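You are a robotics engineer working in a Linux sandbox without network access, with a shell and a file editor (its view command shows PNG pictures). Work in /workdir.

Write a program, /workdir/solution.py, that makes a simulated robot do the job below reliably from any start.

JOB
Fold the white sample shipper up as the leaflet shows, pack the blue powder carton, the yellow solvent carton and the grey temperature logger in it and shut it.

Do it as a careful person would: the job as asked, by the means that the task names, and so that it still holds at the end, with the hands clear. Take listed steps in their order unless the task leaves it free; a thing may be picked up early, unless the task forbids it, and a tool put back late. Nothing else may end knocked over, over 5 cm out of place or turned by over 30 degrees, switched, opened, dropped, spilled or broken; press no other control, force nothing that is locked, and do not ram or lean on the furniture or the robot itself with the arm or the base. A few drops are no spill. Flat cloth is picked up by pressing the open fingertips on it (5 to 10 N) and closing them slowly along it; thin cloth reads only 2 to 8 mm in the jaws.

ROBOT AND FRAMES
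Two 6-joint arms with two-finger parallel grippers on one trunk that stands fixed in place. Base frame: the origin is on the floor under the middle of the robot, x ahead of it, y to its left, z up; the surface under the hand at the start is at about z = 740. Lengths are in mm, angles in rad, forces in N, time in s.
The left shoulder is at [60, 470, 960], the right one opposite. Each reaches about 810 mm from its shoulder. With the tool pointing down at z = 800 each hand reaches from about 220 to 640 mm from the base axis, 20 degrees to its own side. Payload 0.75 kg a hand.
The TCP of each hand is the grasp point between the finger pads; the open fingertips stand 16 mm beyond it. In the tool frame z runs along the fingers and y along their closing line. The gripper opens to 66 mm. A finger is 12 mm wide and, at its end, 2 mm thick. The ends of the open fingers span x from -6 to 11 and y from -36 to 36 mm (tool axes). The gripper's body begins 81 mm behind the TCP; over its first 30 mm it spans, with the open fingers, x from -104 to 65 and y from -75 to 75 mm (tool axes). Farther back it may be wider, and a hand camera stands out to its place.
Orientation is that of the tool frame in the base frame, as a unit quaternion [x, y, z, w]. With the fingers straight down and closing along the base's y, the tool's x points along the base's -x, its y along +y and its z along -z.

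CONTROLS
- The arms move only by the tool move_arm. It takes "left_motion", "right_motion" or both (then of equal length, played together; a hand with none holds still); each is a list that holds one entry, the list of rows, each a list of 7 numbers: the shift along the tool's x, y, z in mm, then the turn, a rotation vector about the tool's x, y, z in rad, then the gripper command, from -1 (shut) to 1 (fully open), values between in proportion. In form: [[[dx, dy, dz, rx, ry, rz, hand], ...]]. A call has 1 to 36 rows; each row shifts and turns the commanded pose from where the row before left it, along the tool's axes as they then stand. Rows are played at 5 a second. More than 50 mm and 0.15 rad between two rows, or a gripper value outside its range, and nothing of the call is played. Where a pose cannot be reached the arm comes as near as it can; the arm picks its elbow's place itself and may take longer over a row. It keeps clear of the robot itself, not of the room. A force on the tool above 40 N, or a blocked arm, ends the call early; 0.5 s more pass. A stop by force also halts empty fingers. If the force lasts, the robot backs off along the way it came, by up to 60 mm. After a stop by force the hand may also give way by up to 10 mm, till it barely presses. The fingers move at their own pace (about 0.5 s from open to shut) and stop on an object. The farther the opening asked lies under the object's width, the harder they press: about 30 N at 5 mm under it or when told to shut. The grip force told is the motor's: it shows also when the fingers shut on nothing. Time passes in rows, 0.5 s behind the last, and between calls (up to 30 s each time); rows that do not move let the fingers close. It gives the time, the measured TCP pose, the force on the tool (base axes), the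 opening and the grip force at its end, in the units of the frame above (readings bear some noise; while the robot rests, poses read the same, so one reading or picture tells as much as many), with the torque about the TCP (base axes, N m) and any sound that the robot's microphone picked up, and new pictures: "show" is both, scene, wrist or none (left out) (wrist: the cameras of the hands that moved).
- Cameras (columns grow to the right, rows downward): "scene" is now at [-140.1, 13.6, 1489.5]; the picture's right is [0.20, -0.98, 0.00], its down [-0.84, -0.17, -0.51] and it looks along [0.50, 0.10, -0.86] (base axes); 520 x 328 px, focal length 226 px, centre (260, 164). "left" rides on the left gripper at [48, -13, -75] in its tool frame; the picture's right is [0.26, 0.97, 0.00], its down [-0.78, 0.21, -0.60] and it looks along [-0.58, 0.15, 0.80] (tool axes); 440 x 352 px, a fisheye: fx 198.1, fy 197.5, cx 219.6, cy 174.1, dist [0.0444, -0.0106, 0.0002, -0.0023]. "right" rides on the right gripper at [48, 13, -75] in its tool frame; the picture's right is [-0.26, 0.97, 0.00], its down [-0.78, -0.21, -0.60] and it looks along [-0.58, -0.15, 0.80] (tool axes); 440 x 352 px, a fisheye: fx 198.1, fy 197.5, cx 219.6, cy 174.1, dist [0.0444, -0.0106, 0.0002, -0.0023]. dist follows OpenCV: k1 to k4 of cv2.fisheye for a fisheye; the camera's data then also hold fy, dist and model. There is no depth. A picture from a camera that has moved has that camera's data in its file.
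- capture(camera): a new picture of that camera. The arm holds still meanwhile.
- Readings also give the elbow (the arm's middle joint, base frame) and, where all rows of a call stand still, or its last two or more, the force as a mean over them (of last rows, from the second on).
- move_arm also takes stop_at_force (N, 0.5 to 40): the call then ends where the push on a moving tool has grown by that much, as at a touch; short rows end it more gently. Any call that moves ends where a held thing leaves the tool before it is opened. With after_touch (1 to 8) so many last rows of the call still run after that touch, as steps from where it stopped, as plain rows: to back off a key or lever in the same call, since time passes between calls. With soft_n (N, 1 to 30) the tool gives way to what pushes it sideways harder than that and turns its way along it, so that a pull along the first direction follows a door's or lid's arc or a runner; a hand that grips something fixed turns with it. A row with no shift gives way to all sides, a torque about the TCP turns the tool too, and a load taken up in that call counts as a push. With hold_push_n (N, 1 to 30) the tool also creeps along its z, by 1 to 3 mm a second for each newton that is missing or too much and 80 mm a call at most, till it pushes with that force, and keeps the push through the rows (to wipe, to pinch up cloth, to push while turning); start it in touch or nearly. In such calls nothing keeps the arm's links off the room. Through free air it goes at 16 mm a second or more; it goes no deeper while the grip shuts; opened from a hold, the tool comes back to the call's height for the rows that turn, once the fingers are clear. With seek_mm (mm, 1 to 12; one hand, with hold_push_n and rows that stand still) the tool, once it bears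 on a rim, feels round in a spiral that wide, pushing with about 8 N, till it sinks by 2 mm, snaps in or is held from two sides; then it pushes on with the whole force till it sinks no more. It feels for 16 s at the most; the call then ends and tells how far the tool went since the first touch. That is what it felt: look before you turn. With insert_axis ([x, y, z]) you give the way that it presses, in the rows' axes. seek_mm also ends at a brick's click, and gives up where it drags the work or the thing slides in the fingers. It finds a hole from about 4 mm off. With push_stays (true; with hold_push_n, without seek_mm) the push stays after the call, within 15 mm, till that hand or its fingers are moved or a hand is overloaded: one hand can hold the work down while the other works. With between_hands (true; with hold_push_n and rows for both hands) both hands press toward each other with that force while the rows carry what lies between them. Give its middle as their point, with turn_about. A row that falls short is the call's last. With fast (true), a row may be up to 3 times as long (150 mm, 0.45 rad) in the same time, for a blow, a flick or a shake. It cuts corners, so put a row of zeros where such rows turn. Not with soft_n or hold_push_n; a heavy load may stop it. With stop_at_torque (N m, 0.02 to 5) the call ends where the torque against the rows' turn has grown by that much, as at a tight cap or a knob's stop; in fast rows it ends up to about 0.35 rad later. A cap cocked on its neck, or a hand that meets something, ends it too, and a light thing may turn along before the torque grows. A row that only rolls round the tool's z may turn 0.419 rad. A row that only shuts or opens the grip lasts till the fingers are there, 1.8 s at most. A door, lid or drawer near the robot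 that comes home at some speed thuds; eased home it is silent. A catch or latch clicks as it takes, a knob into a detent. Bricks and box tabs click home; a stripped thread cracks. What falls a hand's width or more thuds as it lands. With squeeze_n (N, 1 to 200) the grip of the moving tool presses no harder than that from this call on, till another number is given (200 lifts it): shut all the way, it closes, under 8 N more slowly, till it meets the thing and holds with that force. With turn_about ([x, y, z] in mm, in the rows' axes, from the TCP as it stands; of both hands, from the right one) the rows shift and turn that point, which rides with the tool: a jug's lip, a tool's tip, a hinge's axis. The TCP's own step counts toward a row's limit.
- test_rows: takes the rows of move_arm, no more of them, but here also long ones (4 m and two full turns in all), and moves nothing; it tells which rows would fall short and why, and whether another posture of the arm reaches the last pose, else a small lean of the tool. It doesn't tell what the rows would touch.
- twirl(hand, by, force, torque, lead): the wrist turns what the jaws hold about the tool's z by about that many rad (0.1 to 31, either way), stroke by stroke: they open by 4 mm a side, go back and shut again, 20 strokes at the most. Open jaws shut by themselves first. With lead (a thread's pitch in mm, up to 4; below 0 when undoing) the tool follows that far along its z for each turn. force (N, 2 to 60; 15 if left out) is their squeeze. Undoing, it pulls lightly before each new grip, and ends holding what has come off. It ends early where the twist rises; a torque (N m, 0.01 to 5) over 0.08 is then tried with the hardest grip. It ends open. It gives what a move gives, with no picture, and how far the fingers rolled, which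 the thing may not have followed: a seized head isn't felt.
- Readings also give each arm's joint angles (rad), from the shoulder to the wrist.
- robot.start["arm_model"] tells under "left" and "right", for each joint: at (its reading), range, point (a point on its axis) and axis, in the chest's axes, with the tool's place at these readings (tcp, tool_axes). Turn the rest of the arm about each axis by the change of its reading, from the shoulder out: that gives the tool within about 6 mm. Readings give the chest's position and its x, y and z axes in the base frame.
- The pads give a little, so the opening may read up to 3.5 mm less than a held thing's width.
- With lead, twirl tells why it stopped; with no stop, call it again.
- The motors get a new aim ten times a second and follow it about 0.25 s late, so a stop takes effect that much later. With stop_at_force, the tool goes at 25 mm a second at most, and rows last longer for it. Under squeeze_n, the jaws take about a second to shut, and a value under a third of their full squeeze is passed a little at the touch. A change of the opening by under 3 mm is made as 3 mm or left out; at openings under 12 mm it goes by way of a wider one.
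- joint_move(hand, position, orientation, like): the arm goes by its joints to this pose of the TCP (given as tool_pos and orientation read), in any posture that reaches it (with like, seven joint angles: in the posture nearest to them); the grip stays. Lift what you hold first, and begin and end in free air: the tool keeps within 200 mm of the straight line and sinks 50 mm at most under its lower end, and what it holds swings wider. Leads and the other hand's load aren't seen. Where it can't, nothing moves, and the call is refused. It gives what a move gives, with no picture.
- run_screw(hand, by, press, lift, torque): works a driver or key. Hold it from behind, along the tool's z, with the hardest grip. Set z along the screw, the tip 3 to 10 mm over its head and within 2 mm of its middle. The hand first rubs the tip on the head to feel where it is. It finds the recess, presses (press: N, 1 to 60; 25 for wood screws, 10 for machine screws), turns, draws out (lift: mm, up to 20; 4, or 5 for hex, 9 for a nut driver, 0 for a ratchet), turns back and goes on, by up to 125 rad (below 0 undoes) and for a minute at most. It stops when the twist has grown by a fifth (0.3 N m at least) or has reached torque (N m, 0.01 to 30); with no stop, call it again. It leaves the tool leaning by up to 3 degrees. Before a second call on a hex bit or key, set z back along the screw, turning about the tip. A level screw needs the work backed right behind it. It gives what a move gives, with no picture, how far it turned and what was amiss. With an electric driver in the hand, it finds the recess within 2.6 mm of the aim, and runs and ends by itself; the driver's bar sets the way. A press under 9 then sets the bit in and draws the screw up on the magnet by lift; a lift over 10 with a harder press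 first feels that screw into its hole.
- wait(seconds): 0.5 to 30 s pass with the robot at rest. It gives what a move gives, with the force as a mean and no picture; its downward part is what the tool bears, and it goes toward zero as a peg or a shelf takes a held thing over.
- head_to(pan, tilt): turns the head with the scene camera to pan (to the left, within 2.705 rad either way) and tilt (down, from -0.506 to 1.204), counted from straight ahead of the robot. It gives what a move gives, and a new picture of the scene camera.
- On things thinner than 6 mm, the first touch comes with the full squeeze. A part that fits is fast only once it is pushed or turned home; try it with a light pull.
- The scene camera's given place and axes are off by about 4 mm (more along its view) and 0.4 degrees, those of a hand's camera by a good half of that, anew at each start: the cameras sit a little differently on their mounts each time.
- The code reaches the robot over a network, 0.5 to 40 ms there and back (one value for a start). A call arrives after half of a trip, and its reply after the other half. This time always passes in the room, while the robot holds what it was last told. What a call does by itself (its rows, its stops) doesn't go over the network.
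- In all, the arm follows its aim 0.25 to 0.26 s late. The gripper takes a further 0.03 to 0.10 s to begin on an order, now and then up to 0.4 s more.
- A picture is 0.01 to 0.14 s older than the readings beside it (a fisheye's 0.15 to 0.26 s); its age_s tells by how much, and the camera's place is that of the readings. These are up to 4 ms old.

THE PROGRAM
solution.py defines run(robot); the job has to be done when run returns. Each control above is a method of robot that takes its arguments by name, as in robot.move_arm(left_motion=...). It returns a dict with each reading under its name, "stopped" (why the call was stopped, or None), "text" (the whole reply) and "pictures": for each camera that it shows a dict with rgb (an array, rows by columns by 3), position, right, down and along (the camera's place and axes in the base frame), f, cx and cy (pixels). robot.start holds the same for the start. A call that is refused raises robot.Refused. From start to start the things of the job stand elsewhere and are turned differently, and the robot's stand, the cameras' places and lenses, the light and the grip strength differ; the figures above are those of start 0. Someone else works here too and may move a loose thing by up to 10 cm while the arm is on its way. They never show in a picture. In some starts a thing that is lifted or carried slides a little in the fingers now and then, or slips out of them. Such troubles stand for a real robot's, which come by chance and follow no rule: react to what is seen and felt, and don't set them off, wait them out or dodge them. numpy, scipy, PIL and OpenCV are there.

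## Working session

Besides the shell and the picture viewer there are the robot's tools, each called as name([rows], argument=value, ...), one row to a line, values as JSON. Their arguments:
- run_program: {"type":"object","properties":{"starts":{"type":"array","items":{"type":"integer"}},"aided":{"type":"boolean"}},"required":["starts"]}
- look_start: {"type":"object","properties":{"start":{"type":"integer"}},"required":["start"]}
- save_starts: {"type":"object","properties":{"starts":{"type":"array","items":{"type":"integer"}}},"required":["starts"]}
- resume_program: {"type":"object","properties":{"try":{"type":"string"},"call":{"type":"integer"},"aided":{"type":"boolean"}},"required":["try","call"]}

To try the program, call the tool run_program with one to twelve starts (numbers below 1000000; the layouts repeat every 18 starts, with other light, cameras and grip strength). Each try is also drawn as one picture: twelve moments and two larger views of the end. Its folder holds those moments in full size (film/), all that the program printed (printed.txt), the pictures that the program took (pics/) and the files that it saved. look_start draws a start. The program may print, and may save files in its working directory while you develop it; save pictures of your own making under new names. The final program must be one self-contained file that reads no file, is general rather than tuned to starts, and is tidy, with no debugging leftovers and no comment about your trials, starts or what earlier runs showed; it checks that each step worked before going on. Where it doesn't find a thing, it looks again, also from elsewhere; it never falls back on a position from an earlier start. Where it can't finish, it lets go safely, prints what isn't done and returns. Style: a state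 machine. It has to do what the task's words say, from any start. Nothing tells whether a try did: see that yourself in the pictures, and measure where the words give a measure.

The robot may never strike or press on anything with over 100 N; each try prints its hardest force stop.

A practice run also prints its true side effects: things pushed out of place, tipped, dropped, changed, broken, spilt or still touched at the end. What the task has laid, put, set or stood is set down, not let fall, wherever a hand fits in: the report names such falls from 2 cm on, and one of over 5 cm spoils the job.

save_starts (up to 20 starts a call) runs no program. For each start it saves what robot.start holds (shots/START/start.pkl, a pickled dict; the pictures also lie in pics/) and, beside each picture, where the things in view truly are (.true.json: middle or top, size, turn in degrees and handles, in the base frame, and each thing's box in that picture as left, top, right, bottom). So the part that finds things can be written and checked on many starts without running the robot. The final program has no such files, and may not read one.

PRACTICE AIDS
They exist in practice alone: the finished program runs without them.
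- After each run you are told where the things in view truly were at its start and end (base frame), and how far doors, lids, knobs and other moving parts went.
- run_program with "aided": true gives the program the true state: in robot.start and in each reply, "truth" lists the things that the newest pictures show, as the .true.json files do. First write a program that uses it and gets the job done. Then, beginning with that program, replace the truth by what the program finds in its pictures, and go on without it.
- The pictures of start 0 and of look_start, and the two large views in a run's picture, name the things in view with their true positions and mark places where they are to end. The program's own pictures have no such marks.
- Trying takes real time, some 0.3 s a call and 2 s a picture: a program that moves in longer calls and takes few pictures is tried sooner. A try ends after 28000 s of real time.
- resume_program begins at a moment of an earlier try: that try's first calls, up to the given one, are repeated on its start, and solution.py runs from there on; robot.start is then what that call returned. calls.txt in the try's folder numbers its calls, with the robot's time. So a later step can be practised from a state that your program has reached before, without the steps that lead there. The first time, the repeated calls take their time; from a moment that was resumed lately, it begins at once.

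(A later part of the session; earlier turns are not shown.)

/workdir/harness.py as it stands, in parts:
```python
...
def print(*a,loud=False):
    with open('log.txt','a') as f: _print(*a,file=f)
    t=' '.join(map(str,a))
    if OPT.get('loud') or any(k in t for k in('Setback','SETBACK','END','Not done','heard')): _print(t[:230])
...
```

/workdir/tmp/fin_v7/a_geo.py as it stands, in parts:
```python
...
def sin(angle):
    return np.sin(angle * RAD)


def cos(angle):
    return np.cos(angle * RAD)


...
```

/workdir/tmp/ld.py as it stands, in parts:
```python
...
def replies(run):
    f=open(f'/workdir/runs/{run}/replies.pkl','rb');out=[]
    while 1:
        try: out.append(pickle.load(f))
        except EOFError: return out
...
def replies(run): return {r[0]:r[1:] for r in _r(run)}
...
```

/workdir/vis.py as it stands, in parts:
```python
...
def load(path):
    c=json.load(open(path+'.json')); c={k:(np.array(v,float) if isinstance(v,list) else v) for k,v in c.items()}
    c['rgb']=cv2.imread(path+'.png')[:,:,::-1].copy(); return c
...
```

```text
truly, at the start (base frame, mm): white sample shipper middle [561.0, 251.0, 741.0], turned 0.0 degrees; blue powder carton middle [521.0, -51.0, 755.0], turned 76.0 degrees; white sample shipper inside top [561.0, 252.0, 743.0], turned 0.0 degrees; yellow solvent carton middle [375.0, 154.0, 755.0], turned -8.0 degrees; grey temperature logger middle [401.0, -35.0, 749.0], turned -91.0 degrees; white sample shipper left side middle [452.0, 251.0, 741.0], turned to 0.0 degrees (shut 90.0, open 0.0); white sample shipper left front ear middle [452.0, 169.0, 741.0], turned to -0.0 degrees (shut 90.0, open 0.0); white sample shipper left back ear middle [453.0, 331.0, 741.0], turned to 0.0 degrees (shut 90.0, open 0.0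); white sample shipper front wall middle [560.0, 170.0, 741.0], turned to -0.0 degrees (shut 90.0, open 0.0); white sample shipper wall top middle [560.0, 145.0, 741.0], turned to -0.0 degrees (shut 90.0, open 0.0); white sample shipper left lid wing middle [464.0, 410.0, 741.0], turned to 0.0 degrees (shut 90.0, open 0.0); white sample shipper inner wall middle [560.0, 120.0, 741.0], turned to 0.0 degrees (shut 90.0, open 0.0); white sample shipper back wall middle [561.0, 331.0, 741.0], turned to -0.0 degrees (shut 90.0, open 0.0); white sample shipper lid middle [562.0, 407.0, 741.0], turned to -0.0 degrees (shut 90.0, open 0.0); white sample shipper right side middle [669.0, 250.0, 741.0], turned to 0.0 degrees (shut 90.0, open 0.0); white sample shipper right front ear middle [668.0, 167.0, 741.0], turned to -0.0 degrees (shut 90.0, open 0.0)
truly, at the end (base frame, mm): white sample shipper inside top [377.0, -38.0, 743.0], turned -1.0 degrees; white sample shipper wall top middle [376.0, -96.0, 785.0], turned to 89.3 degrees (shut 90.0, open 0.0); white sample shipper front wall middle [376.0, -99.0, 763.0], turned to 89.3 degrees (shut 90.0, open 0.0); white sample shipper inner wall middle [377.0, -92.0, 763.0], turned to 89.8 degrees (shut 90.0, open 0.0); white sample shipper lid flap middle [377.0, -87.0, 765.0], turned to 85.6 degrees (shut 90.0, open 0.0)
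truly, parts that move: white sample shipper left side turns from 90 (shut) to 0 (open) degrees: 0 at the start, 0 to 148 on the way, 89.4 at the end; white sample shipper left front ear turns from 90 (shut) to 0 (open) degrees: -0 at the start, -33.9 to 149.9 on the way, 89.5 at the end; white sample shipper left back ear turns from 90 (shut) to 0 (open) degrees: 0 at the start, -33.9 to 149.6 on the way, 89.3 at the end; white sample shipper front wall turns from 90 (shut) to 0 (open) degrees: -0 at the start, -2.3 to 90.5 on the way, 89.3 at the end; white sample shipper wall top turns from 90 (shut) to 0 (open) degrees: -0 at the start, -0.6 to 98.1 on the way, 89.3 at the end; white sample shipper left lid wing turns from 90 (shut) to 0 (open) degrees: 0 at the start, 0 to 150.2 on the way, 88 at the end; white sample shipper inner wall turns from 90 (shut) to 0 (open) degrees: 0 at the start, 0 to 109.4 on the way, 89.8 at the end; white sample shipper back wall turns from 90 (shut) to 0 (open) degrees: -0 at the start, -2.5 to 90.6 on the way, 87.1 at the end
The shipper is folded, packed and shut.

start 1004: the program ran to its end; ended at 810 s after 256 calls; force stops 0; side effects: none; picture: runs/083_start1004/film.png
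truly, at the start (base frame, mm): white sample shipper middle [549.0, 216.0, 741.0], turned 0.0 degrees; blue powder carton middle [548.0, -167.0, 755.0], turned 106.0 degrees; white sample shipper inside top [549.0, 218.0, 743.0], turned 0.0 degrees; yellow solvent carton middle [494.0, -44.0, 755.0], turned -28.0 degrees; grey temperature logger middle [332.0, -15.0, 749.0], turned -72.0 degrees; white sample shipper left side middle [441.0, 215.0, 741.0], turned to 0.0 degrees (shut 90.0, open 0.0); white sample shipper left front ear middle [442.0, 132.0, 741.0], turned to -0.0 degrees (shut 90.0, open 0.0); white sample shipper left back ear middle [441.0, 295.0, 741.0], turned to 0.0 degrees (shut 90.0, open 0.0); white sample shipper front wall middle [550.0, 135.0, 741.0], turned to -0.0 degrees (shut 90.0, open 0.0); white sample shipper left lid wing middle [450.0, 374.0, 741.0], turned to 0.0 degrees (shut 90.0, open 0.0); white sample shipper wall top middle [550.0, 110.0, 741.0], turned to -0.0 degrees (shut 90.0, open 0.0); white sample shipper back wall middle [548.0, 297.0, 741.0], turned to -0.0 degrees (shut 90.0, open 0.0); white sample shipper inner wall middle [550.0, 86.0, 741.0], turned to 0.0 degrees (shut 90.0, open 0.0); white sample shipper lid middle [548.0, 372.0, 741.0], turned to -0.0 degrees (shut 90.0, open 0.0); white sample shipper right side middle [657.0, 217.0, 741.0], turned to 0.0 degrees (shut 90.0, open 0.0); white sample shipper right front ear middle [658.0, 134.0, 741.0], turned to -0.0 degrees (shut 90.0, open 0.0)
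truly, at the end (base frame, mm): white sample shipper inside top [379.0, -29.0, 743.0], turned -1.0 degrees; white sample shipper wall top middle [379.0, -86.0, 785.0], turned to 90.4 degrees (shut 90.0, open 0.0); white sample shipper front wall middle [379.0, -90.0, 763.0], turned to 89.3 degrees (shut 90.0, open 0.0); white sample shipper inner wall middle [379.0, -83.0, 763.0], turned to 88.6 degrees (shut 90.0, open 0.0)
truly, parts that move: white sample shipper left side turns from 90 (shut) to 0 (open) degrees: 0 at the start, 0 to 149 on the way, 89.6 at the end; white sample shipper left front ear turns from 90 (shut) to 0 (open) degrees: -0 at the start, -38.2 to 151 on the way, 89.5 at the end; white sample shipper left back ear turns from 90 (shut) to 0 (open) degrees: 0 at the start, -38.2 to 149.8 on the way, 89.3 at the end; white sample shipper front wall turns from 90 (shut) to 0 (open) degrees: -0 at the start, -3.4 to 90.7 on the way, 89.3 at the end; white sample shipper left lid wing turns from 90 (shut) to 0 (open) degrees: 0 at the start, 0 to 150.6 on the way, 88.1 at the end; white sample shipper wall top turns from 90 (shut) to 0 (open) degrees: -0 at the start, -0.7 to 98.3 on the way, 90.4 at the end; white sample shipper back wall turns from 90 (shut) to 0 (open) degrees: -0 at the start, -2.7 to 90.6 on the way, 87.2 at the end; white sample shipper inner wall turns from 90 (shut) to 0 (open) degrees: 0 at the start, 0 to 110.8 on the way, 88.6 at the end
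Setback while moving the items out of the way: the yellow carton is not where it was.
The shipper is folded, packed and shut.

start 1005: the program ran to its end; ended at 226 s after 106 calls; force stops 0; side effects: shipper is still touched; picture: runs/083_start1005/film.png
truly, at the start (base frame, mm): white sample shipper middle [254.0, 307.0, 741.0], turned 24.0 degrees; blue powder carton middle [462.0, -83.0, 755.0], turned 167.0 degrees; white sample shipper inside top [253.0, 308.0, 743.0], turned 24.0 degrees; yellow solvent carton middle [442.0, 12.0, 755.0], turned -86.0 degrees; grey temperature logger middle [286.0, -24.0, 749.0], turned -121.0 degrees; white sample shipper right side middle [353.0, 352.0, 741.0], turned to 0.0 degrees (shut 90.0, open 0.0); white sample shipper right front ear middle [387.0, 276.0, 741.0], turned to -0.0 degrees (shut 90.0, open 0.0); white sample shipper right back ear middle [319.0, 425.0, 741.0], turned to 0.0 degrees (shut 90.0, open 0.0); white sample shipper front wall middle [288.0, 233.0, 741.0], turned to -0.0 degrees (shut 90.0, open 0.0); white sample shipper back wall middle [221.0, 380.0, 741.0], turned to -0.0 degrees (shut 90.0, open 0.0); white sample shipper wall top middle [298.0, 211.0, 741.0], turned to -0.0 degrees (shut 90.0, open 0.0); white sample shipper inner wall middle [308.0, 189.0, 741.0], turned to -0.0 degrees (shut 90.0, open 0.0); white sample shipper right lid wing middle [277.0, 492.0, 741.0], turned to 0.0 degrees (shut 90.0, open 0.0); white sample shipper lid middle [189.0, 449.0, 741.0], turned to -0.0 degrees (shut 90.0, open 0.0); white sample shipper left side middle [156.0, 262.0, 741.0], turned to 0.0 degrees (shut 90.0, open 0.0); white sample shipper left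 front ear middle [190.0, 187.0, 741.0], turned to -0.0 degrees (shut 90.0, open 0.0)
truly, at the end (base frame, mm): white sample shipper middle [260.0, -409.0, 954.0], turned -13.0 degrees; blue powder carton middle [307.0, -252.0, 755.0], turned 179.0 degrees; white sample shipper inside top [260.0, -407.0, 954.0], turned -13.0 degrees; yellow solvent carton middle [486.0, -256.0, 755.0], turned -1.0 degrees; grey temperature logger middle [397.0, -254.0, 749.0], turned 179.0 degrees; white sample shipper front wall middle [228.0, -469.0, 998.0], turned to -0.4 degrees (shut 90.0, open 0.0); white sample shipper wall top middle [218.0, -487.0, 1012.0], turned to -1.0 degrees (shut 90.0, open 0.0); white sample shipper right front ear middle [325.0, -493.0, 1039.0], turned to 0.3 degrees (shut 90.0, open 0.0); white sample shipper inner wall middle [209.0, -506.0, 1024.0], turned to -1.1 degrees (shut 90.0, open 0.0); white sample shipper right side middle [358.0, -432.0, 994.0], turned to 0.2 degrees (shut 90.0, open 0.0); white sample shipper back wall middle [292.0, -350.0, 909.0], turned to -0.3 degrees (shut 90.0, open 0.0); white sample shipper right back ear middle [389.0, -373.0, 950.0], turned to 0.2 degrees (shut 90.0, open 0.0); white sample shipper left front ear middle [129.0, -447.0, 960.0], turned to 1.2 degrees (shut 90.0, open 0.0); white sample shipper left side middle [162.0, -386.0, 914.0], turned to 1.3 degrees (shut 90.0, open 0.0); white sample shipper left back ear middle [194.0, -327.0, 870.0], turned to 0.4 degrees (shut 90.0, open 0.0); white sample shipper lid middle [322.0, -294.0, 868.0], turned to 0.4 degrees (shut 90.0, open 0.0)
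truly, parts that move: white sample shipper right side turns from 90 (shut) to 0 (open) degrees: 0 at the start, 0 to 0.2 on the way, 0.2 at the end; white sample shipper right front ear turns from 90 (shut) to 0 (open) degrees: -0 at the start, -0 to 0.3 on the way, 0.3 at the end; white sample shipper right back ear turns from 90 (shut) to 0 (open) degrees: 0 at the start, 0 to 0.2 on the way, 0.2 at the end; white sample shipper front wall turns from 90 (shut) to 0 (open) degrees: -0 at the start, -9.2 to 0.3 on the way, -0.4 at the end; white sample shipper back wall turns from 90 (shut) to 0 (open) degrees: -0 at the start, -2 to -0 on the way, -0.3 at the end; white sample shipper wall top turns from 90 (shut) to 0 (open) degrees: -0 at the start, -4 to -0 on the way, -1 at the end; white sample shipper inner wall turns from 90 (shut) to 0 (open) degrees: -0 at the start, -3.1 to -0 on the way, -1.1 at the end; white sample shipper right lid wing turns from 90 (shut) to 0 (open) degrees: 0 at the start, 0 to 0.3 on the way, 0.3 at the end
Setback while bringing the blank between the hands: the shipper is not as it was expected.
Setback while bringing the blank between the hands: the shipper is not to be seen.
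Setback while bringing the blank between the hands: the shipper is not to be seen.
Setback while bringing the blank between the hands: the shipper is not to be seen.
Setback while bringing the blank between the hands: the shipper is not to be seen.
Setback while bringing the blank between the hands: the shipper is not to be seen.
Setback while bringing the blank between the hands: the shipper is not to be seen.
Setback while bringing the blank between the hands: the shipper is not to be seen.
Setback while bringing the blank between the hands: the shipper is not to be seen.
Setback while bringing the blank between the hands: the shipper is not to be seen.
Setback while bringing the blank between the hands: the shipper is not to be seen.
Setback while bringing the blank between the hands: the shipper is not to be seen.
Not done: bringing the blank between the hands and all that follows.

start 1006: the program ran to its end; ended at 785 s after 241 calls; force stops 0; side effects: none; picture: runs/083_start1006/film.png
truly, at the start (base frame, mm): white sample shipper middle [462.0, 234.0, 741.0], turned -13.0 degrees; blue powder carton middle [467.0, -94.0, 755.0], turned -137.0 degrees; white sample shipper inside top [462.0, 236.0, 743.0], turned -13.0 degrees; yellow solvent carton middle [532.0, 30.0, 755.0], turned 5.0 degrees; grey temperature logger middle [465.0, -191.0, 749.0], turned 162.0 degrees; white sample shipper left side middle [356.0, 259.0, 741.0], turned to 0.0 degrees (shut 90.0, open 0.0); white sample shipper left front ear middle [338.0, 178.0, 741.0], turned to -0.0 degrees (shut 90.0, open 0.0); white sample shipper left back ear middle [375.0, 337.0, 741.0], turned to 0.0 degrees (shut 90.0, open 0.0); white sample shipper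 front wall middle [443.0, 156.0, 741.0], turned to -0.0 degrees (shut 90.0, open 0.0); white sample shipper wall top middle [438.0, 131.0, 741.0], turned to -0.0 degrees (shut 90.0, open 0.0); white sample shipper back wall middle [480.0, 313.0, 741.0], turned to -0.0 degrees (shut 90.0, open 0.0); white sample shipper inner wall middle [432.0, 108.0, 741.0], turned to 0.0 degrees (shut 90.0, open 0.0); white sample shipper left lid wing middle [403.0, 411.0, 741.0], turned to 0.0 degrees (shut 90.0, open 0.0); white sample shipper lid middle [497.0, 386.0, 741.0], turned to -0.0 degrees (shut 90.0, open 0.0); white sample shipper right side middle [567.0, 210.0, 741.0], turned to 0.0 degrees (shut 90.0, open 0.0); white sample shipper right front ear middle [548.0, 129.0, 741.0], turned to -0.0 degrees (shut 90.0, open 0.0)
truly, at the end (base frame, mm): white sample shipper middle [387.0, -36.0, 741.0], turned -2.0 degrees; white sample shipper inside top [387.0, -34.0, 743.0], turned -2.0 degrees; white sample shipper wall top middle [385.0, -92.0, 785.0], turned to 86.5 degrees (shut 90.0, open 0.0); white sample shipper front wall middle [385.0, -96.0, 763.0], turned to 89.3 degrees (shut 90.0, open 0.0); white sample shipper inner wall middle [386.0, -88.0, 764.0], turned to 92.6 degrees (shut 90.0, open 0.0); white sample shipper lid flap middle [386.0, -84.0, 768.0], turned to 86.8 degrees (shut 90.0, open 0.0)
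truly, parts that move: white sample shipper left side turns from 90 (shut) to 0 (open) degrees: 0 at the start, 0 to 146.4 on the way, 89 at the end; white sample shipper left front ear turns from 90 (shut) to 0 (open) degrees: -0 at the start, -27.9 to 150.3 on the way, 89.5 at the end; white sample shipper left back ear turns from 90 (shut) to 0 (open) degrees: 0 at the start, -27.9 to 149.5 on the way, 89.3 at the end; white sample shipper front wall turns from 90 (shut) to 0 (open) degrees: -0 at the start, -1.8 to 90 on the way, 89.3 at the end; white sample shipper wall top turns from 90 (shut) to 0 (open) degrees: -0 at the start, -0.6 to 98 on the way, 86.5 at the end; white sample shipper back wall turns from 90 (shut) to 0 (open) degrees: -0 at the start, -1.2 to 90.6 on the way, 87 at the end; white sample shipper inner wall turns from 90 (shut) to 0 (open) degrees: 0 at the start, 0 to 109.8 on the way, 92.6 at the end; white sample shipper left lid wing turns from 90 (shut) to 0 (open) degrees: 0 at the start, 0 to 149.8 on the way, 87.9 at the end
The shipper is folded, packed and shut.

start 1007: the program ran to its end; ended at 749 s after 223 calls; force stops 0; side effects: none; picture: runs/083_start1007/film.png
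truly, at the start (base frame, mm): white sample shipper middle [320.0, 231.0, 741.0], turned -84.0 degrees; blue powder carton middle [241.0, -142.0, 755.0], turned 34.0 degrees; white sample shipper inside top [322.0, 231.0, 743.0], turned -84.0 degrees; yellow solvent carton middle [456.0, -21.0, 755.0], turned 104.0 degrees; grey temperature logger middle [318.0, 14.0, 749.0], turned -83.0 degrees; white sample shipper left back ear middle [388.0, 347.0, 741.0], turned to 0.0 degrees (shut 90.0, open 0.0); white sample shipper left lid wing middle [468.0, 345.0, 741.0], turned to 0.0 degrees (shut 90.0, open 0.0); white sample shipper left side middle [308.0, 338.0, 741.0], turned to 0.0 degrees (shut 90.0, open 0.0); white sample shipper back wall middle [400.0, 239.0, 741.0], turned to -0.0 degrees (shut 90.0, open 0.0); white sample shipper right front ear middle [249.0, 115.0, 741.0], turned to -0.0 degrees (shut 90.0, open 0.0); white sample shipper lid middle [475.0, 248.0, 741.0], turned to -0.0 degrees (shut 90.0, open 0.0); white sample shipper right side middle [332.0, 123.0, 741.0], turned to 0.0 degrees (shut 90.0, open 0.0); white sample shipper lid flap middle [546.0, 255.0, 741.0], turned to 0.0 degrees (shut 90.0, open 0.0); white sample shipper left front ear middle [226.0, 329.0, 741.0], turned to -0.0 degrees (shut 90.0, open 0.0); white sample shipper right back ear middle [411.0, 132.0, 741.0], turned to 0.0 degrees (shut 90.0, open 0.0); white sample shipper front wall middle [240.0, 222.0, 741.0], turned to -0.0 degrees (shut 90.0, open 0.0)
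truly, at the end (base frame, mm): white sample shipper inside top [377.0, -34.0, 743.0], turned 0.0 degrees; white sample shipper wall top middle [378.0, -92.0, 785.0], turned to 87.4 degrees (shut 90.0, open 0.0); white sample shipper front wall middle [378.0, -95.0, 763.0], turned to 89.3 degrees (shut 90.0, open 0.0); white sample shipper inner wall middle [378.0, -88.0, 764.0], turned to 91.7 degrees (shut 90.0, open 0.0); white sample shipper lid flap middle [378.0, -84.0, 767.0], turned to 86.2 degrees (shut 90.0, open 0.0)
truly, parts that move: white sample shipper left back ear turns from 90 (shut) to 0 (open) degrees: 0 at the start, -29.9 to 150.5 on the way, 89.3 at the end; white sample shipper left lid wing turns from 90 (shut) to 0 (open) degrees: 0 at the start, 0 to 151 on the way, 87.8 at the end; white sample shipper left side turns from 90 (shut) to 0 (open) degrees: 0 at the start, 0 to 147.1 on the way, 89.1 at the end; white sample shipper back wall turns from 90 (shut) to 0 (open) degrees: -0 at the start, -3.7 to 90.6 on the way, 87.1 at the end; white sample shipper right front ear turns from 90 (shut) to 0 (open) degrees: -0 at the start, -25.4 to 149.8 on the way, 89.5 at the end; white sample shipper lid turns from 90 (shut) to 0 (open) degrees: -0 at the start, -0.3 to 93.3 on the way, 93.3 at the end; white sample shipper right side turns from 90 (shut) to 0 (open) degrees: 0 at the start, 0 to 145.2 on the way, 89.1 at the end; white sample shipper lid flap turns from 90 (shut) to 0 (open) degrees: 0 at the start, -16.8 to 103.2 on the way, 86.2 at the end
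The shipper is folded, packed and shut.

start 1008: the program ran to its end; ended at 817 s after 250 calls; force stops 0; side effects: none; picture: runs/083_start1008/film.png
truly, at the start (base frame, mm): white sample shipper middle [362.0, 279.0, 741.0], turned 6.0 degrees; blue powder carton middle [318.0, -79.0, 755.0], turned 115.0 degrees; white sample shipper inside top [362.0, 281.0, 743.0], turned 6.0 degrees; yellow solvent carton middle [312.0, 22.0, 755.0], turned 53.0 degrees; grey temperature logger middle [233.0, -63.0, 749.0], turned 54.0 degrees; white sample shipper back wall middle [354.0, 359.0, 741.0], turned to -0.0 degrees (shut 90.0, open 0.0); white sample shipper left back ear middle [247.0, 348.0, 741.0], turned to 0.0 degrees (shut 90.0, open 0.0); white sample shipper lid middle [347.0, 434.0, 741.0], turned to -0.0 degrees (shut 90.0, open 0.0); white sample shipper left side middle [254.0, 268.0, 741.0], turned to 0.0 degrees (shut 90.0, open 0.0); white sample shipper left lid wing middle [249.0, 428.0, 741.0], turned to 0.0 degrees (shut 90.0, open 0.0); white sample shipper right back ear middle [462.0, 369.0, 741.0], turned to 0.0 degrees (shut 90.0, open 0.0); white sample shipper right side middle [470.0, 289.0, 741.0], turned to 0.0 degrees (shut 90.0, open 0.0); white sample shipper right lid wing middle [444.0, 446.0, 741.0], turned to 0.0 degrees (shut 90.0, open 0.0); white sample shipper front wall middle [370.0, 198.0, 741.0], turned to -0.0 degrees (shut 90.0, open 0.0); white sample shipper lid flap middle [340.0, 505.0, 741.0], turned to 0.0 degrees (shut 90.0, open 0.0); white sample shipper left front ear middle [263.0, 186.0, 741.0], turned to -0.0 degrees (shut 90.0, open 0.0)
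truly, at the end (base frame, mm): white sample shipper inside top [381.0, -41.0, 743.0], turned -2.0 degrees; white sample shipper wall top middle [379.0, -99.0, 784.0], turned to 91.1 degrees (shut 90.0, open 0.0); white sample shipper front wall middle [379.0, -102.0, 763.0], turned to 89.3 degrees (shut 90.0, open 0.0); white sample shipper inner wall middle [379.0, -95.0, 763.0], turned to 88.0 degrees (shut 90.0, open 0.0); white sample shipper lid flap middle [379.0, -90.0, 764.0], turned to 85.1 degrees (shut 90.0, open 0.0)
truly, parts that move: white sample shipper back wall turns from 90 (shut) to 0 (open) degrees: -0 at the start, -1.9 to 90.6 on the way, 87.2 at the end; white sample shipper left back ear turns from 90 (shut) to 0 (open) degrees: 0 at the start, -27.9 to 149.7 on the way, 89.3 at the end; white sample shipper lid turns from 90 (shut) to 0 (open) degrees: -0 at the start, -1.9 to 94.4 on the way, 94.4 at the end; white sample shipper left side turns from 90 (shut) to 0 (open) degrees: 0 at the start, 0 to 146 on the way, 89.4 at the end; white sample shipper left lid wing turns from 90 (shut) to 0 (open) degrees: 0 at the start, 0 to 151.1 on the way, 88.8 at the end; white sample shipper right back ear turns from 90 (shut) to 0 (open) degrees: 0 at the start, -31 to 150.5 on the way, 89.4 at the end; white sample shipper right side turns from 90 (shut) to 0 (open) degrees: 0 at the start, 0 to 147.3 on the way, 90.1 at the end; white sample shipper right lid wing turns from 90 (shut) to 0 (open) degrees: 0 at the start, 0 to 151.2 on the way, 88.1 at the end
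Setback while moving the items out of the way: the blue carton is not where it was.
The shipper is folded, packed and shut.

start 1009: the program ran to its end; ended at 811 s after 241 calls; force stops 0; side effects: none; picture: runs/083_start1009/film.png
truly, at the start (base frame, mm): white sample shipper middle [424.0, 244.0, 741.0], turned 60.0 degrees; blue powder carton middle [278.0, -93.0, 755.0], turned 45.0 degrees; white sample shipper inside top [422.0, 244.0, 743.0], turned 60.0 degrees; yellow solvent carton middle [319.0, 62.0, 755.0], turned 129.0 degrees; grey temperature logger middle [497.0, -55.0, 749.0], turned 10.0 degrees; white sample shipper back wall middle [354.0, 284.0, 741.0], turned to -0.0 degrees (shut 90.0, open 0.0); white sample shipper right back ear middle [409.0, 377.0, 741.0], turned to 0.0 degrees (shut 90.0, open 0.0); white sample shipper right side middle [478.0, 337.0, 741.0], turned to 0.0 degrees (shut 90.0, open 0.0); white sample shipper lid middle [289.0, 322.0, 741.0], turned to -0.0 degrees (shut 90.0, open 0.0); white sample shipper right lid wing middle [335.0, 408.0, 741.0], turned to 0.0 degrees (shut 90.0, open 0.0); white sample shipper front wall middle [493.0, 203.0, 741.0], turned to -0.0 degrees (shut 90.0, open 0.0); white sample shipper left front ear middle [441.0, 109.0, 741.0], turned to -0.0 degrees (shut 90.0, open 0.0); white sample shipper left back ear middle [300.0, 191.0, 741.0], turned to 0.0 degrees (shut 90.0, open 0.0); white sample shipper right front ear middle [550.0, 295.0, 741.0], turned to -0.0 degrees (shut 90.0, open 0.0); white sample shipper left side middle [369.0, 150.0, 741.0], turned to 0.0 degrees (shut 90.0, open 0.0); white sample shipper wall top middle [515.0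, 190.0, 741.0], turned to -0.0 degrees (shut 90.0, open 0.0)
truly, at the end (base frame, mm): white sample shipper middle [382.0, -27.0, 741.0], turned -1.0 degrees; white sample shipper inside top [382.0, -25.0, 743.0], turned -1.0 degrees; white sample shipper wall top middle [381.0, -83.0, 785.0], turned to 90.3 degrees (shut 90.0, open 0.0); shipper leaflet middle [678.0, 379.0, 873.0], turned -80.0 degrees; white sample shipper front wall middle [381.0, -86.0, 763.0], turned to 89.3 degrees (shut 90.0, open 0.0); white sample shipper inner wall middle [381.0, -79.0, 763.0], turned to 88.7 degrees (shut 90.0, open 0.0); white sample shipper lid flap middle [381.0, -75.0, 769.0], turned to 87.1 degrees (shut 90.0, open 0.0)
truly, parts that move: white sample shipper back wall turns from 90 (shut) to 0 (open) degrees: -0 at the start, -2.1 to 90.6 on the way, 87 at the end; white sample shipper right back ear turns from 90 (shut) to 0 (open) degrees: 0 at the start, -31.6 to 150.7 on the way, 89.3 at the end; white sample shipper right side turns from 90 (shut) to 0 (open) degrees: 0 at the start, 0 to 147.4 on the way, 89.2 at the end; white sample shipper lid turns from 90 (shut) to 0 (open) degrees: -0 at the start, -0.4 to 92.2 on the way, 92.2 at the end; white sample shipper right lid wing turns from 90 (shut) to 0 (open) degrees: 0 at the start, -0.2 to 150.9 on the way, 87.5 at the end; white sample shipper front wall turns from 90 (shut) to 0 (open) degrees: -0 at the start, -3 to 90 on the way, 89.3 at the end; white sample shipper left front ear turns from 90 (shut) to 0 (open) degrees: -0 at the start, -45 to 150.1 on the way, 89.6 at the end; white sample shipper left back ear turns from 90 (shut) to 0 (open) degrees: 0 at the start, -45 to 149.7 on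 the way, 89.3 at the end
The shipper is folded, packed and shut.

start 1010: the program ran to its end; ended at 727 s after 220 calls; force stops 0; side effects: none; picture: runs/083_start1010/film.png
truly, at the start (base frame, mm): white sample shipper middle [431.0, 125.0, 741.0], turned -23.0 degrees; blue powder carton middle [351.0, -355.0, 755.0], turned -36.0 degrees; white sample shipper inside top [432.0, 127.0, 743.0], turned -23.0 degrees; yellow solvent carton middle [403.0, -133.0, 755.0], turned 165.0 degrees; grey temperature logger middle [309.0, -78.0, 749.0], turned -129.0 degrees; white sample shipper left front ear middle [300.0, 91.0, 741.0], turned to -0.0 degrees (shut 90.0, open 0.0); white sample shipper front wall middle [400.0, 51.0, 741.0], turned to -0.0 degrees (shut 90.0, open 0.0); white sample shipper left side middle [332.0, 167.0, 741.0], turned to 0.0 degrees (shut 90.0, open 0.0); white sample shipper wall top middle [390.0, 28.0, 741.0], turned to -0.0 degrees (shut 90.0, open 0.0); white sample shipper inner wall middle [381.0, 5.0, 741.0], turned to 0.0 degrees (shut 90.0, open 0.0); white sample shipper left back ear middle [363.0, 241.0, 741.0], turned to 0.0 degrees (shut 90.0, open 0.0); white sample shipper back wall middle [463.0, 200.0, 741.0], turned to -0.0 degrees (shut 90.0, open 0.0); white sample shipper right front ear middle [499.0, 7.0, 741.0], turned to -0.0 degrees (shut 90.0, open 0.0); white sample shipper right side middle [531.0, 83.0, 741.0], turned to 0.0 degrees (shut 90.0, open 0.0); white sample shipper left lid wing middle [403.0, 310.0, 741.0], turned to 0.0 degrees (shut 90.0, open 0.0); white sample shipper right back ear middle [562.0, 157.0, 741.0], turned to 0.0 degrees (shut 90.0,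 open 0.0)
truly, at the end (base frame, mm): white sample shipper inside top [390.0, -31.0, 743.0], turned 1.0 degrees; white sample shipper wall top middle [390.0, -89.0, 785.0], turned to 89.3 degrees (shut 90.0, open 0.0); white sample shipper front wall middle [390.0, -92.0, 763.0], turned to 89.3 degrees (shut 90.0, open 0.0); white sample shipper inner wall middle [390.0, -85.0, 763.0], turned to 89.8 degrees (shut 90.0, open 0.0); white sample shipper lid flap middle [390.0, -81.0, 765.0], turned to 85.4 degrees (shut 90.0, open 0.0)
truly, parts that move: white sample shipper left front ear turns from 90 (shut) to 0 (open) degrees: -0 at the start, -29.1 to 150.3 on the way, 89.5 at the end; white sample shipper front wall turns from 90 (shut) to 0 (open) degrees: -0 at the start, -2.4 to 90.7 on the way, 89.3 at the end; white sample shipper left side turns from 90 (shut) to 0 (open) degrees: 0 at the start, 0 to 146.9 on the way, 89.4 at the end; white sample shipper wall top turns from 90 (shut) to 0 (open) degrees: -0 at the start, -0.6 to 98.3 on the way, 89.3 at the end; white sample shipper inner wall turns from 90 (shut) to 0 (open) degrees: 0 at the start, 0 to 110 on the way, 89.8 at the end; white sample shipper left back ear turns from 90 (shut) to 0 (open) degrees: 0 at the start, -29 to 150.7 on the way, 89.3 at the end; white sample shipper back wall turns from 90 (shut) to 0 (open) degrees: -0 at the start, -2.3 to 90.6 on the way, 87.1 at the end; white sample shipper right front ear turns from 90 (shut) to 0 (open) degrees: -0 at the start, -35.2 to 151.4 on the way, 89.6 at the end
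The shipper is folded, packed and shut.

start 1011: the program ran to its end; ended at 791 s after 243 calls; force stops 0; side effects: none; picture: runs/083_start1011/film.png
truly, at the start (base frame, mm): white sample shipper middle [472.0, 174.0, 741.0], turned 70.0 degrees; blue powder carton middle [359.0, -209.0, 755.0], turned 82.0 degrees; white sample shipper inside top [470.0, 175.0, 743.0], turned 70.0 degrees; yellow solvent carton middle [327.0, -8.0, 755.0], turned -170.0 degrees; grey temperature logger middle [524.0, -60.0, 749.0], turned -137.0 degrees; white sample shipper back wall middle [396.0, 201.0, 741.0], turned to -0.0 degrees (shut 90.0, open 0.0); white sample shipper right back ear middle [433.0, 303.0, 741.0], turned to 0.0 degrees (shut 90.0, open 0.0); white sample shipper right side middle [508.0, 276.0, 741.0], turned to 0.0 degrees (shut 90.0, open 0.0); white sample shipper lid middle [325.0, 227.0, 741.0], turned to -0.0 degrees (shut 90.0, open 0.0); white sample shipper right lid wing middle [355.0, 320.0, 741.0], turned to 0.0 degrees (shut 90.0, open 0.0); white sample shipper left back ear middle [360.0, 100.0, 741.0], turned to 0.0 degrees (shut 90.0, open 0.0); white sample shipper front wall middle [548.0, 147.0, 741.0], turned to -0.0 degrees (shut 90.0, open 0.0); white sample shipper lid flap middle [258.0, 251.0, 741.0], turned to 0.0 degrees (shut 90.0, open 0.0); white sample shipper right front ear middle [586.0, 248.0, 741.0], turned to -0.0 degrees (shut 90.0, open 0.0); white sample shipper left side middle [436.0, 72.0, 741.0], turned to 0.0 degrees (shut 90.0, open 0.0); white sample shipper left lid wing middle [289.0, 136.0, 741.0], turned to 0.0 degrees (shut 90.0, open 0.0)
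truly, at the end (base frame, mm): white sample shipper inside top [392.0, -34.0, 743.0], turned 0.0 degrees; white sample shipper wall top middle [391.0, -92.0, 784.0], turned to 91.2 degrees (shut 90.0, open 0.0); white sample shipper front wall middle [391.0, -96.0, 763.0], turned to 89.3 degrees (shut 90.0, open 0.0); white sample shipper inner wall middle [391.0, -88.0, 763.0], turned to 87.9 degrees (shut 90.0, open 0.0); white sample shipper lid flap middle [391.0, -84.0, 764.0], turned to 85.1 degrees (shut 90.0, open 0.0)
truly, parts that move: white sample shipper back wall turns from 90 (shut) to 0 (open) degrees: -0 at the start, -1.5 to 90.6 on the way, 87.1 at the end; white sample shipper right back ear turns from 90 (shut) to 0 (open) degrees: 0 at the start, -27.9 to 151.1 on the way, 89.3 at the end; white sample shipper right side turns from 90 (shut) to 0 (open) degrees: 0 at the start, 0 to 146.5 on the way, 89.4 at the end; white sample shipper lid turns from 90 (shut) to 0 (open) degrees: -0 at the start, -0.3 to 94.4 on the way, 94.4 at the end; white sample shipper right lid wing turns from 90 (shut) to 0 (open) degrees: 0 at the start, 0 to 150.9 on the way, 88.2 at the end; white sample shipper left back ear turns from 90 (shut) to 0 (open) degrees: 0 at the start, -31.1 to 150 on the way, 89.3 at the end; white sample shipper front wall turns from 90 (shut) to 0 (open) degrees: -0 at the start, -3.3 to 90.6 on the way, 89.3 at the end; white sample shipper lid flap turns from 90 (shut) to 0 (open) degrees: 0 at the start, -14.5 to 116.3 on the way, 85.1 at the end
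The shipper is folded, packed and shut.
```

View /workdir/runs/083_start1005/film.png

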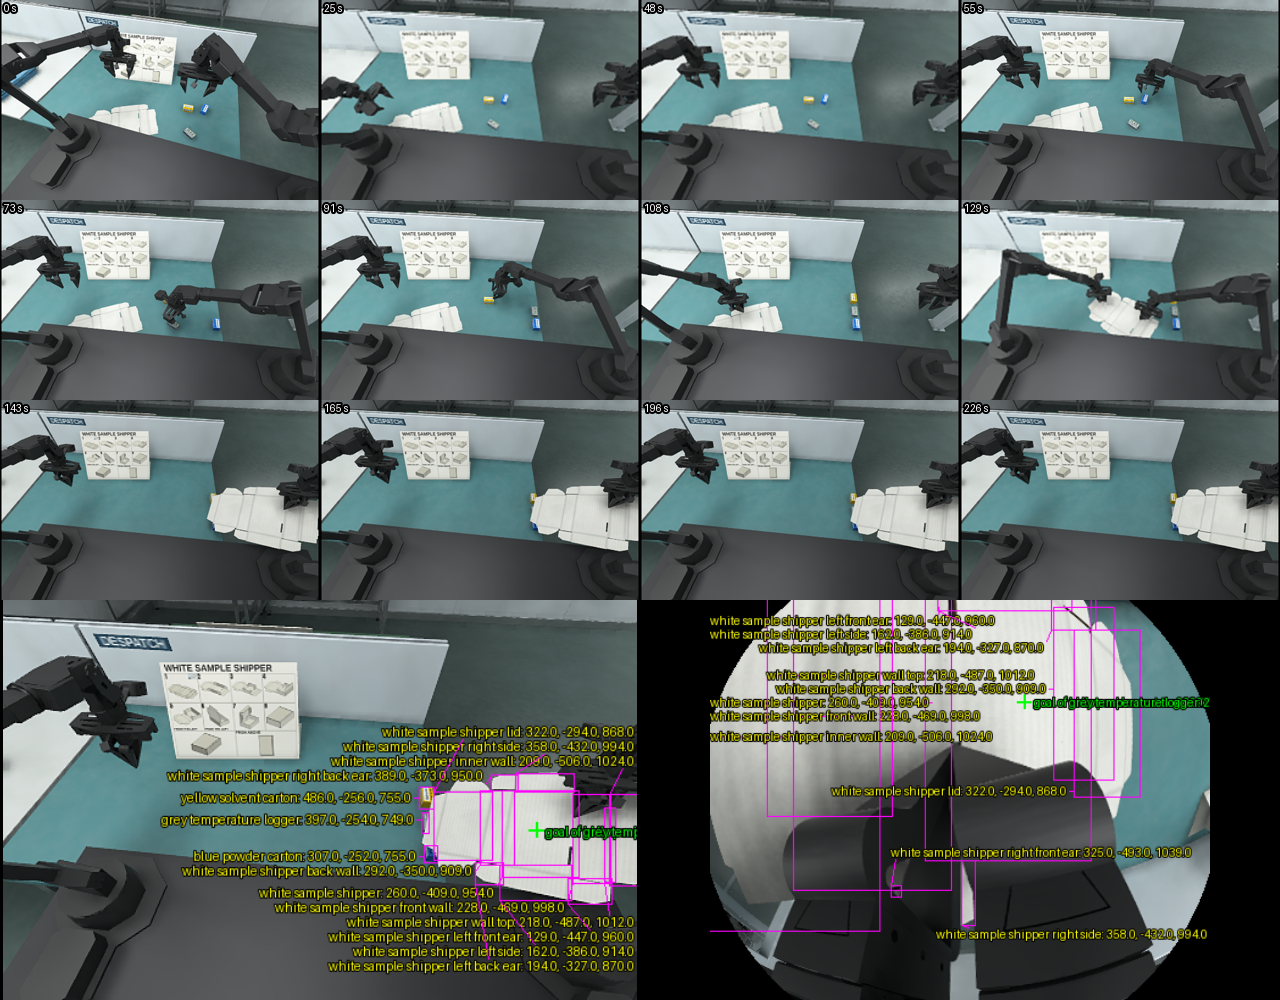

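```bash
cd /workdir; sed -n 28,62p runs/083_start1005/calls.txt | tr '\n' ';'; ls runs/083_start1005/pics | grep png | tr '\n' ' '
```

```text
28 98.7 s move_arm;29 101.3 s move_arm;30 104.0 s move_arm;31 105.0 s head_to;32 107.5 s move_arm;33 109.9 s move_arm;34 114.8 s move_arm;35 116.4 s move_arm;36 117.4 s head_to;37 121.6 s move_arm;38 123.5 s move_arm;39 124.7 s move_arm;40 129.1 s move_arm;41 131.2 s move_arm;42 133.2 s move_arm;43 135.6 s move_arm;44 136.3 s joint_move;45 138.7 s move_arm;46 139.4 s joint_move;47 142.3 s move_arm;48 143.3 s head_to;49 145.8 s move_arm;50 146.6 s joint_move;51 148.9 s move_arm;52 149.7 s joint_move;53 150.7 s head_to;54 153.1 s move_arm;55 153.9 s joint_move;56 156.2 s move_arm;57 157.0 s joint_move;58 158.0 s head_to;59 160.5 s move_arm;60 161.2 s joint_move;61 163.5 s move_arm;62 164.3 s joint_move;000_left.png 000_right.png 000_scene.png 003_scene.png 004_left.png 006_left.png 008_left.png 012_right.png 014_right.png 015_right.png 019_scene.png 020_scene.png 021_right.png 021_scene.png 025_right.png 025_scene.png 027_scene.png 028_right.png 028_scene.png 032_right.png 032_scene.png 034_scene.png 035_right.png 035_scene.png 039_right.png 039_scene.png 041_scene.png 042_left.png 042_scene.png 047_scene.png 048_left.png 048_right.png 048_scene.png 053_left.png 053_right.png 053_scene.png 054_left.png 054_right.png 054_scene.png 061_scene.png 066_scene.png 071_scene.png 076_scene.png 082_scene.png 088_scene.png 093_scene.png 098_scene.png 104_scene.png 110_scene.png 115_scene.png 
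```

```bash
cd /workdir && python3 - <<'E'
import cv2,numpy as np
d='runs/083_start1005/pics/'
ims=[cv2.resize(cv2.imread(d+f),(520,400)) for f in ('048_right.png','053_right.png','054_right.png','048_scene.png','053_scene.png','061_scene.png')]
cv2.imwrite('tmp/a.png',np.vstack([np.hstack(ims[:3]),np.hstack(ims[3:])]))
E
```

```text
(no output)
```

View /workdir/tmp/a.png

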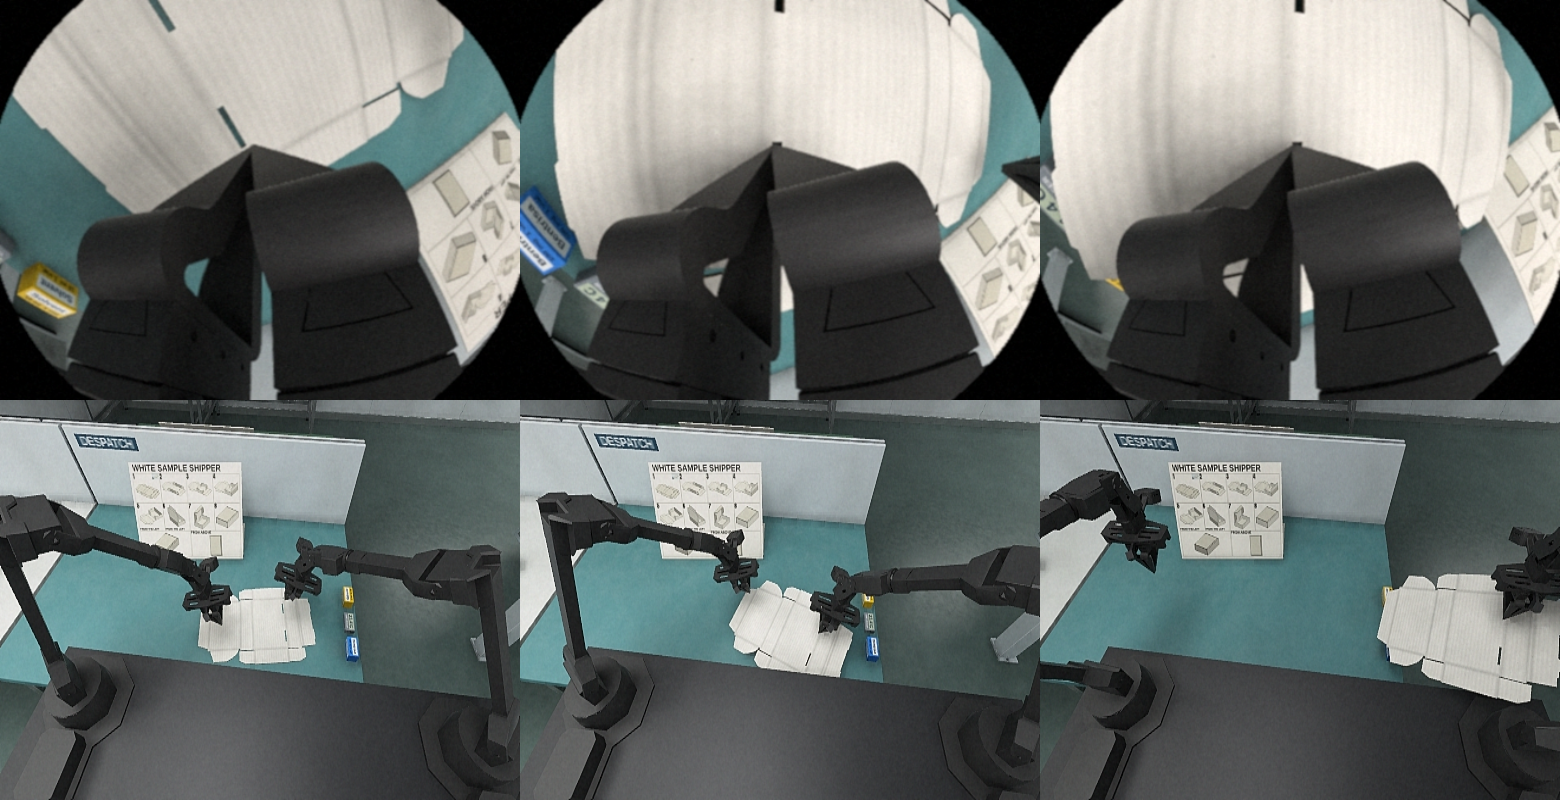

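```bash
cd /workdir && cat > tmp/slots.py <<'E'
import pickle,glob,sys,numpy as np
from scipy.spatial.transform import Rotation as Ro
def tip(r,s,b):
    p=np.array(r[s+'_tool_pos'])+Ro.from_quat(r[s+'_orientation']).apply([5,0,16]);a=np.radians(b['yaw']);d=p[:2]-b['centre'][:2]
    return np.array([d[0]*np.cos(a)+d[1]*np.sin(a),-d[0]*np.sin(a)+d[1]*np.cos(a)])
def gap(p,q):
    P=np.linspace(p,q,30);return np.hypot(np.maximum(0,abs(abs(P[:,0])-47.5)-19),np.maximum(0,abs(P[:,1]+52.2)-2.8)).min()
for d in sorted(sum((glob.glob('runs/'+g) for g in sys.argv[2:]),[])):
    try: f=open(d+'/replies.pkl','rb')
    except OSError: continue
    R=[];box=None
    while 1:
        try: n,name,w,kw,r,t=pickle.load(f)
        except EOFError: break
        for x in t or []:
            if x['name']=='white sample shipper': box=x
        R.append((n,w,kw,r,box))
    out=[]
    for i,(n,w,kw,r,b) in enumerate(R[:-4]):
        if sys.argv[1]=='d' and w.endswith('drag.hold_down') and 'squeeze_n' in kw:
            p,q=tip(r,'left',b),tip(R[i+1][3],'left',R[i+3][4]);L=np.linalg.norm(np.array(R[i+1][3]['left_tool_pos'])-r['left_tool_pos'])
            out.append(f"L{L:.0f} slip{np.linalg.norm(p-q):.0f} gap{gap(p,q):.0f} z{r['left_tool_pos'][2]:.0f}>{R[i+1][3]['left_tool_pos'][2]:.0f} fz{r['left_contact_force'][2]:.0f}>{R[i+1][3]['left_contact_force'][2]:.0f}")
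        if sys.argv[1]=='s' and w.endswith('slide.stroke') and 'squeeze_n' in kw:
            out.append('%.0f'%min(gap(tip(r,s,b),tip(R[i+1][3],s,R[i+2][4])) for s in('left','right')))
    if out: print(d[5:].replace('_start','/'),*out,end=' | ' if sys.argv[1]=='s' else '\n')
E
python3 tmp/slots.py d '07[067]_*' '080_*'; python3 tmp/slots.py s '07[67]_*' '08[012]_*'
```

```text
070/162 L290 slip21 gap84 z759>763 fz11>13
070/164 L135 slip7 gap67 z757>758 fz11>12
070/165 L137 slip3 gap142 z761>762 fz10>14
070/166 L286 slip2 gap69 z758>757 fz19>13
070/167 L212 slip3 gap43 z757>756 fz7>12
070/168 L219 slip5 gap72 z761>763 fz15>14
070/169 L179 slip3 gap91 z757>756 fz20>13
070/170 L329 slip12 gap65 z760>762 fz12>10
070/171 L229 slip9 gap42 z759>760 fz12>11
070/172 L259 slip10 gap73 z757>757 fz12>11
070/174 L146 slip6 gap144 z756>756 fz14>11
070/176 L243 slip9 gap90 z757>757 fz14>12
076/177 L331 slip19 gap58 z756>760 fz12>14
076/178 L243 slip18 gap67 z758>762 fz13>12
076/179 L188 slip6 gap71 z759>758 fz7>10
076/180 L289 slip12 gap91 z759>763 fz12>15
076/181 L213 slip7 gap139 z758>756 fz8>12
076/182 L132 slip4 gap69 z758>758 fz14>13
076/183 L137 slip2 gap141 z761>761 fz13>14
076/184 L282 slip1 gap70 z758>757 fz18>14
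076/185 L213 slip9 gap39 z756>756 fz14>12
076/186 L216 slip9 gap68 z761>763 fz12>12
076/187 L171 slip7 gap87 z757>756 fz14>11
076/188 L55 slip2 gap71 z760>762 fz16>-1 L284 slip8 gap76 z760>762 fz13>12
077/189 L230 slip21 gap36 z759>760 fz11>8
077/190 L264 slip8 gap74 z757>757 fz13>12
077/191 L268 slip8 gap77 z759>758 fz16>10
077/192 L154 slip22 gap142 z756>757 fz8>10
077/193 L288 slip22 gap83 z762>761 fz13>11
077/194 L248 slip13 gap86 z757>757 fz17>9
077/301 L289 slip24 gap82 z762>761 fz9>10
077/402 L228 slip12 gap66 z761>763 fz12>13
077/503 L195 slip23 gap59 z759>758 fz8>8
077/604 L264 slip9 gap74 z757>757 fz13>11
077/705 L143 slip13 gap143 z761>762 fz14>11
080/195 L337 slip107 gap0 z757>761 fz4>10
080/196 L248 slip23 gap61 z759>762 fz10>10
080/197 L192 slip4 gap73 z758>758 fz10>8
080/198 L298 slip14 gap92 z759>764 fz13>13
080/199 L218 slip18 gap138 z758>756 fz12>11
080/200 L143 slip9 gap66 z758>758 fz14>10
080/201 L144 slip8 gap140 z761>762 fz13>9
080/202 L288 slip10 gap67 z758>756 fz16>11
080/203 L217 slip13 gap36 z757>756 fz8>9
080/204 L233 slip10 gap68 z761>763 fz11>13
080/205 L177 slip9 gap84 z757>756 fz16>9
080/206 L341 slip11 gap68 z760>762 fz11>10
076/177 14 27 3 24 46 23 21 18 19 24 29 29 | 076/178 5 23 25 32 | 076/179 53 46 35 24 27 32 31 33 33 | 076/180 22 10 43 34 31 32 | 076/181 42 23 45 38 38 23 32 | 076/182 9 50 35 26 34 33 35 34 | 076/183 33 38 58 12 53 48 24 31 35 | 076/184 57 44 38 27 36 35 | 076/185 51 20 20 27 29 29 32 31 | 076/186 10 35 24 35 36 | 076/187 36 26 25 22 34 34 35 | 076/188 33 30 42 10 29 48 36 28 33 33 35 38 | 077/189 65 52 41 22 30 31 | 077/190 47 23 27 34 | 077/191 39 75 48 34 28 35 | 077/192 42 34 42 44 28 62 53 35 24 31 33 32 33 35 33 | 077/193 12 3 15 22 41 49 24 19 31 35 31 32 | 077/194 33 36 41 22 29 32 | 077/301 22 26 53 36 25 34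 35 | 077/402 15 28 28 36 36 36 | 077/503 61 23 22 22 21 23 23 27 31 | 077/604 1 48 35 17 33 | 077/705 34 33 36 36 32 5 16 15 20 33 39 46 36 24 31 33 33 33 36 35 | 080/195 0 36 19 13 29 27 | 080/196 1 4 0 45 19 19 30 | 080/197 58 41 21 19 29 | 080/198 8 20 18 31 29 | 080/199 20 17 18 23 16 30 | 080/200 7 26 22 32 | 080/201 34 15 21 44 17 32 30 | 080/202 54 22 21 21 20 21 23 30 | 080/203 39 17 17 29 30 | 080/204 7 23 23 34 | 080/205 0 32 20 22 32 | 080/206 13 0 20 25 31 | 081/196 0 43 18 30 27 | 081/202 52 43 20 8 26 33 | 081/705 35 16 0 44 20 22 29 28 | 082/202 29 2 21 10 17 | 082/705 35 16 0 1 17 12 14 | 
```

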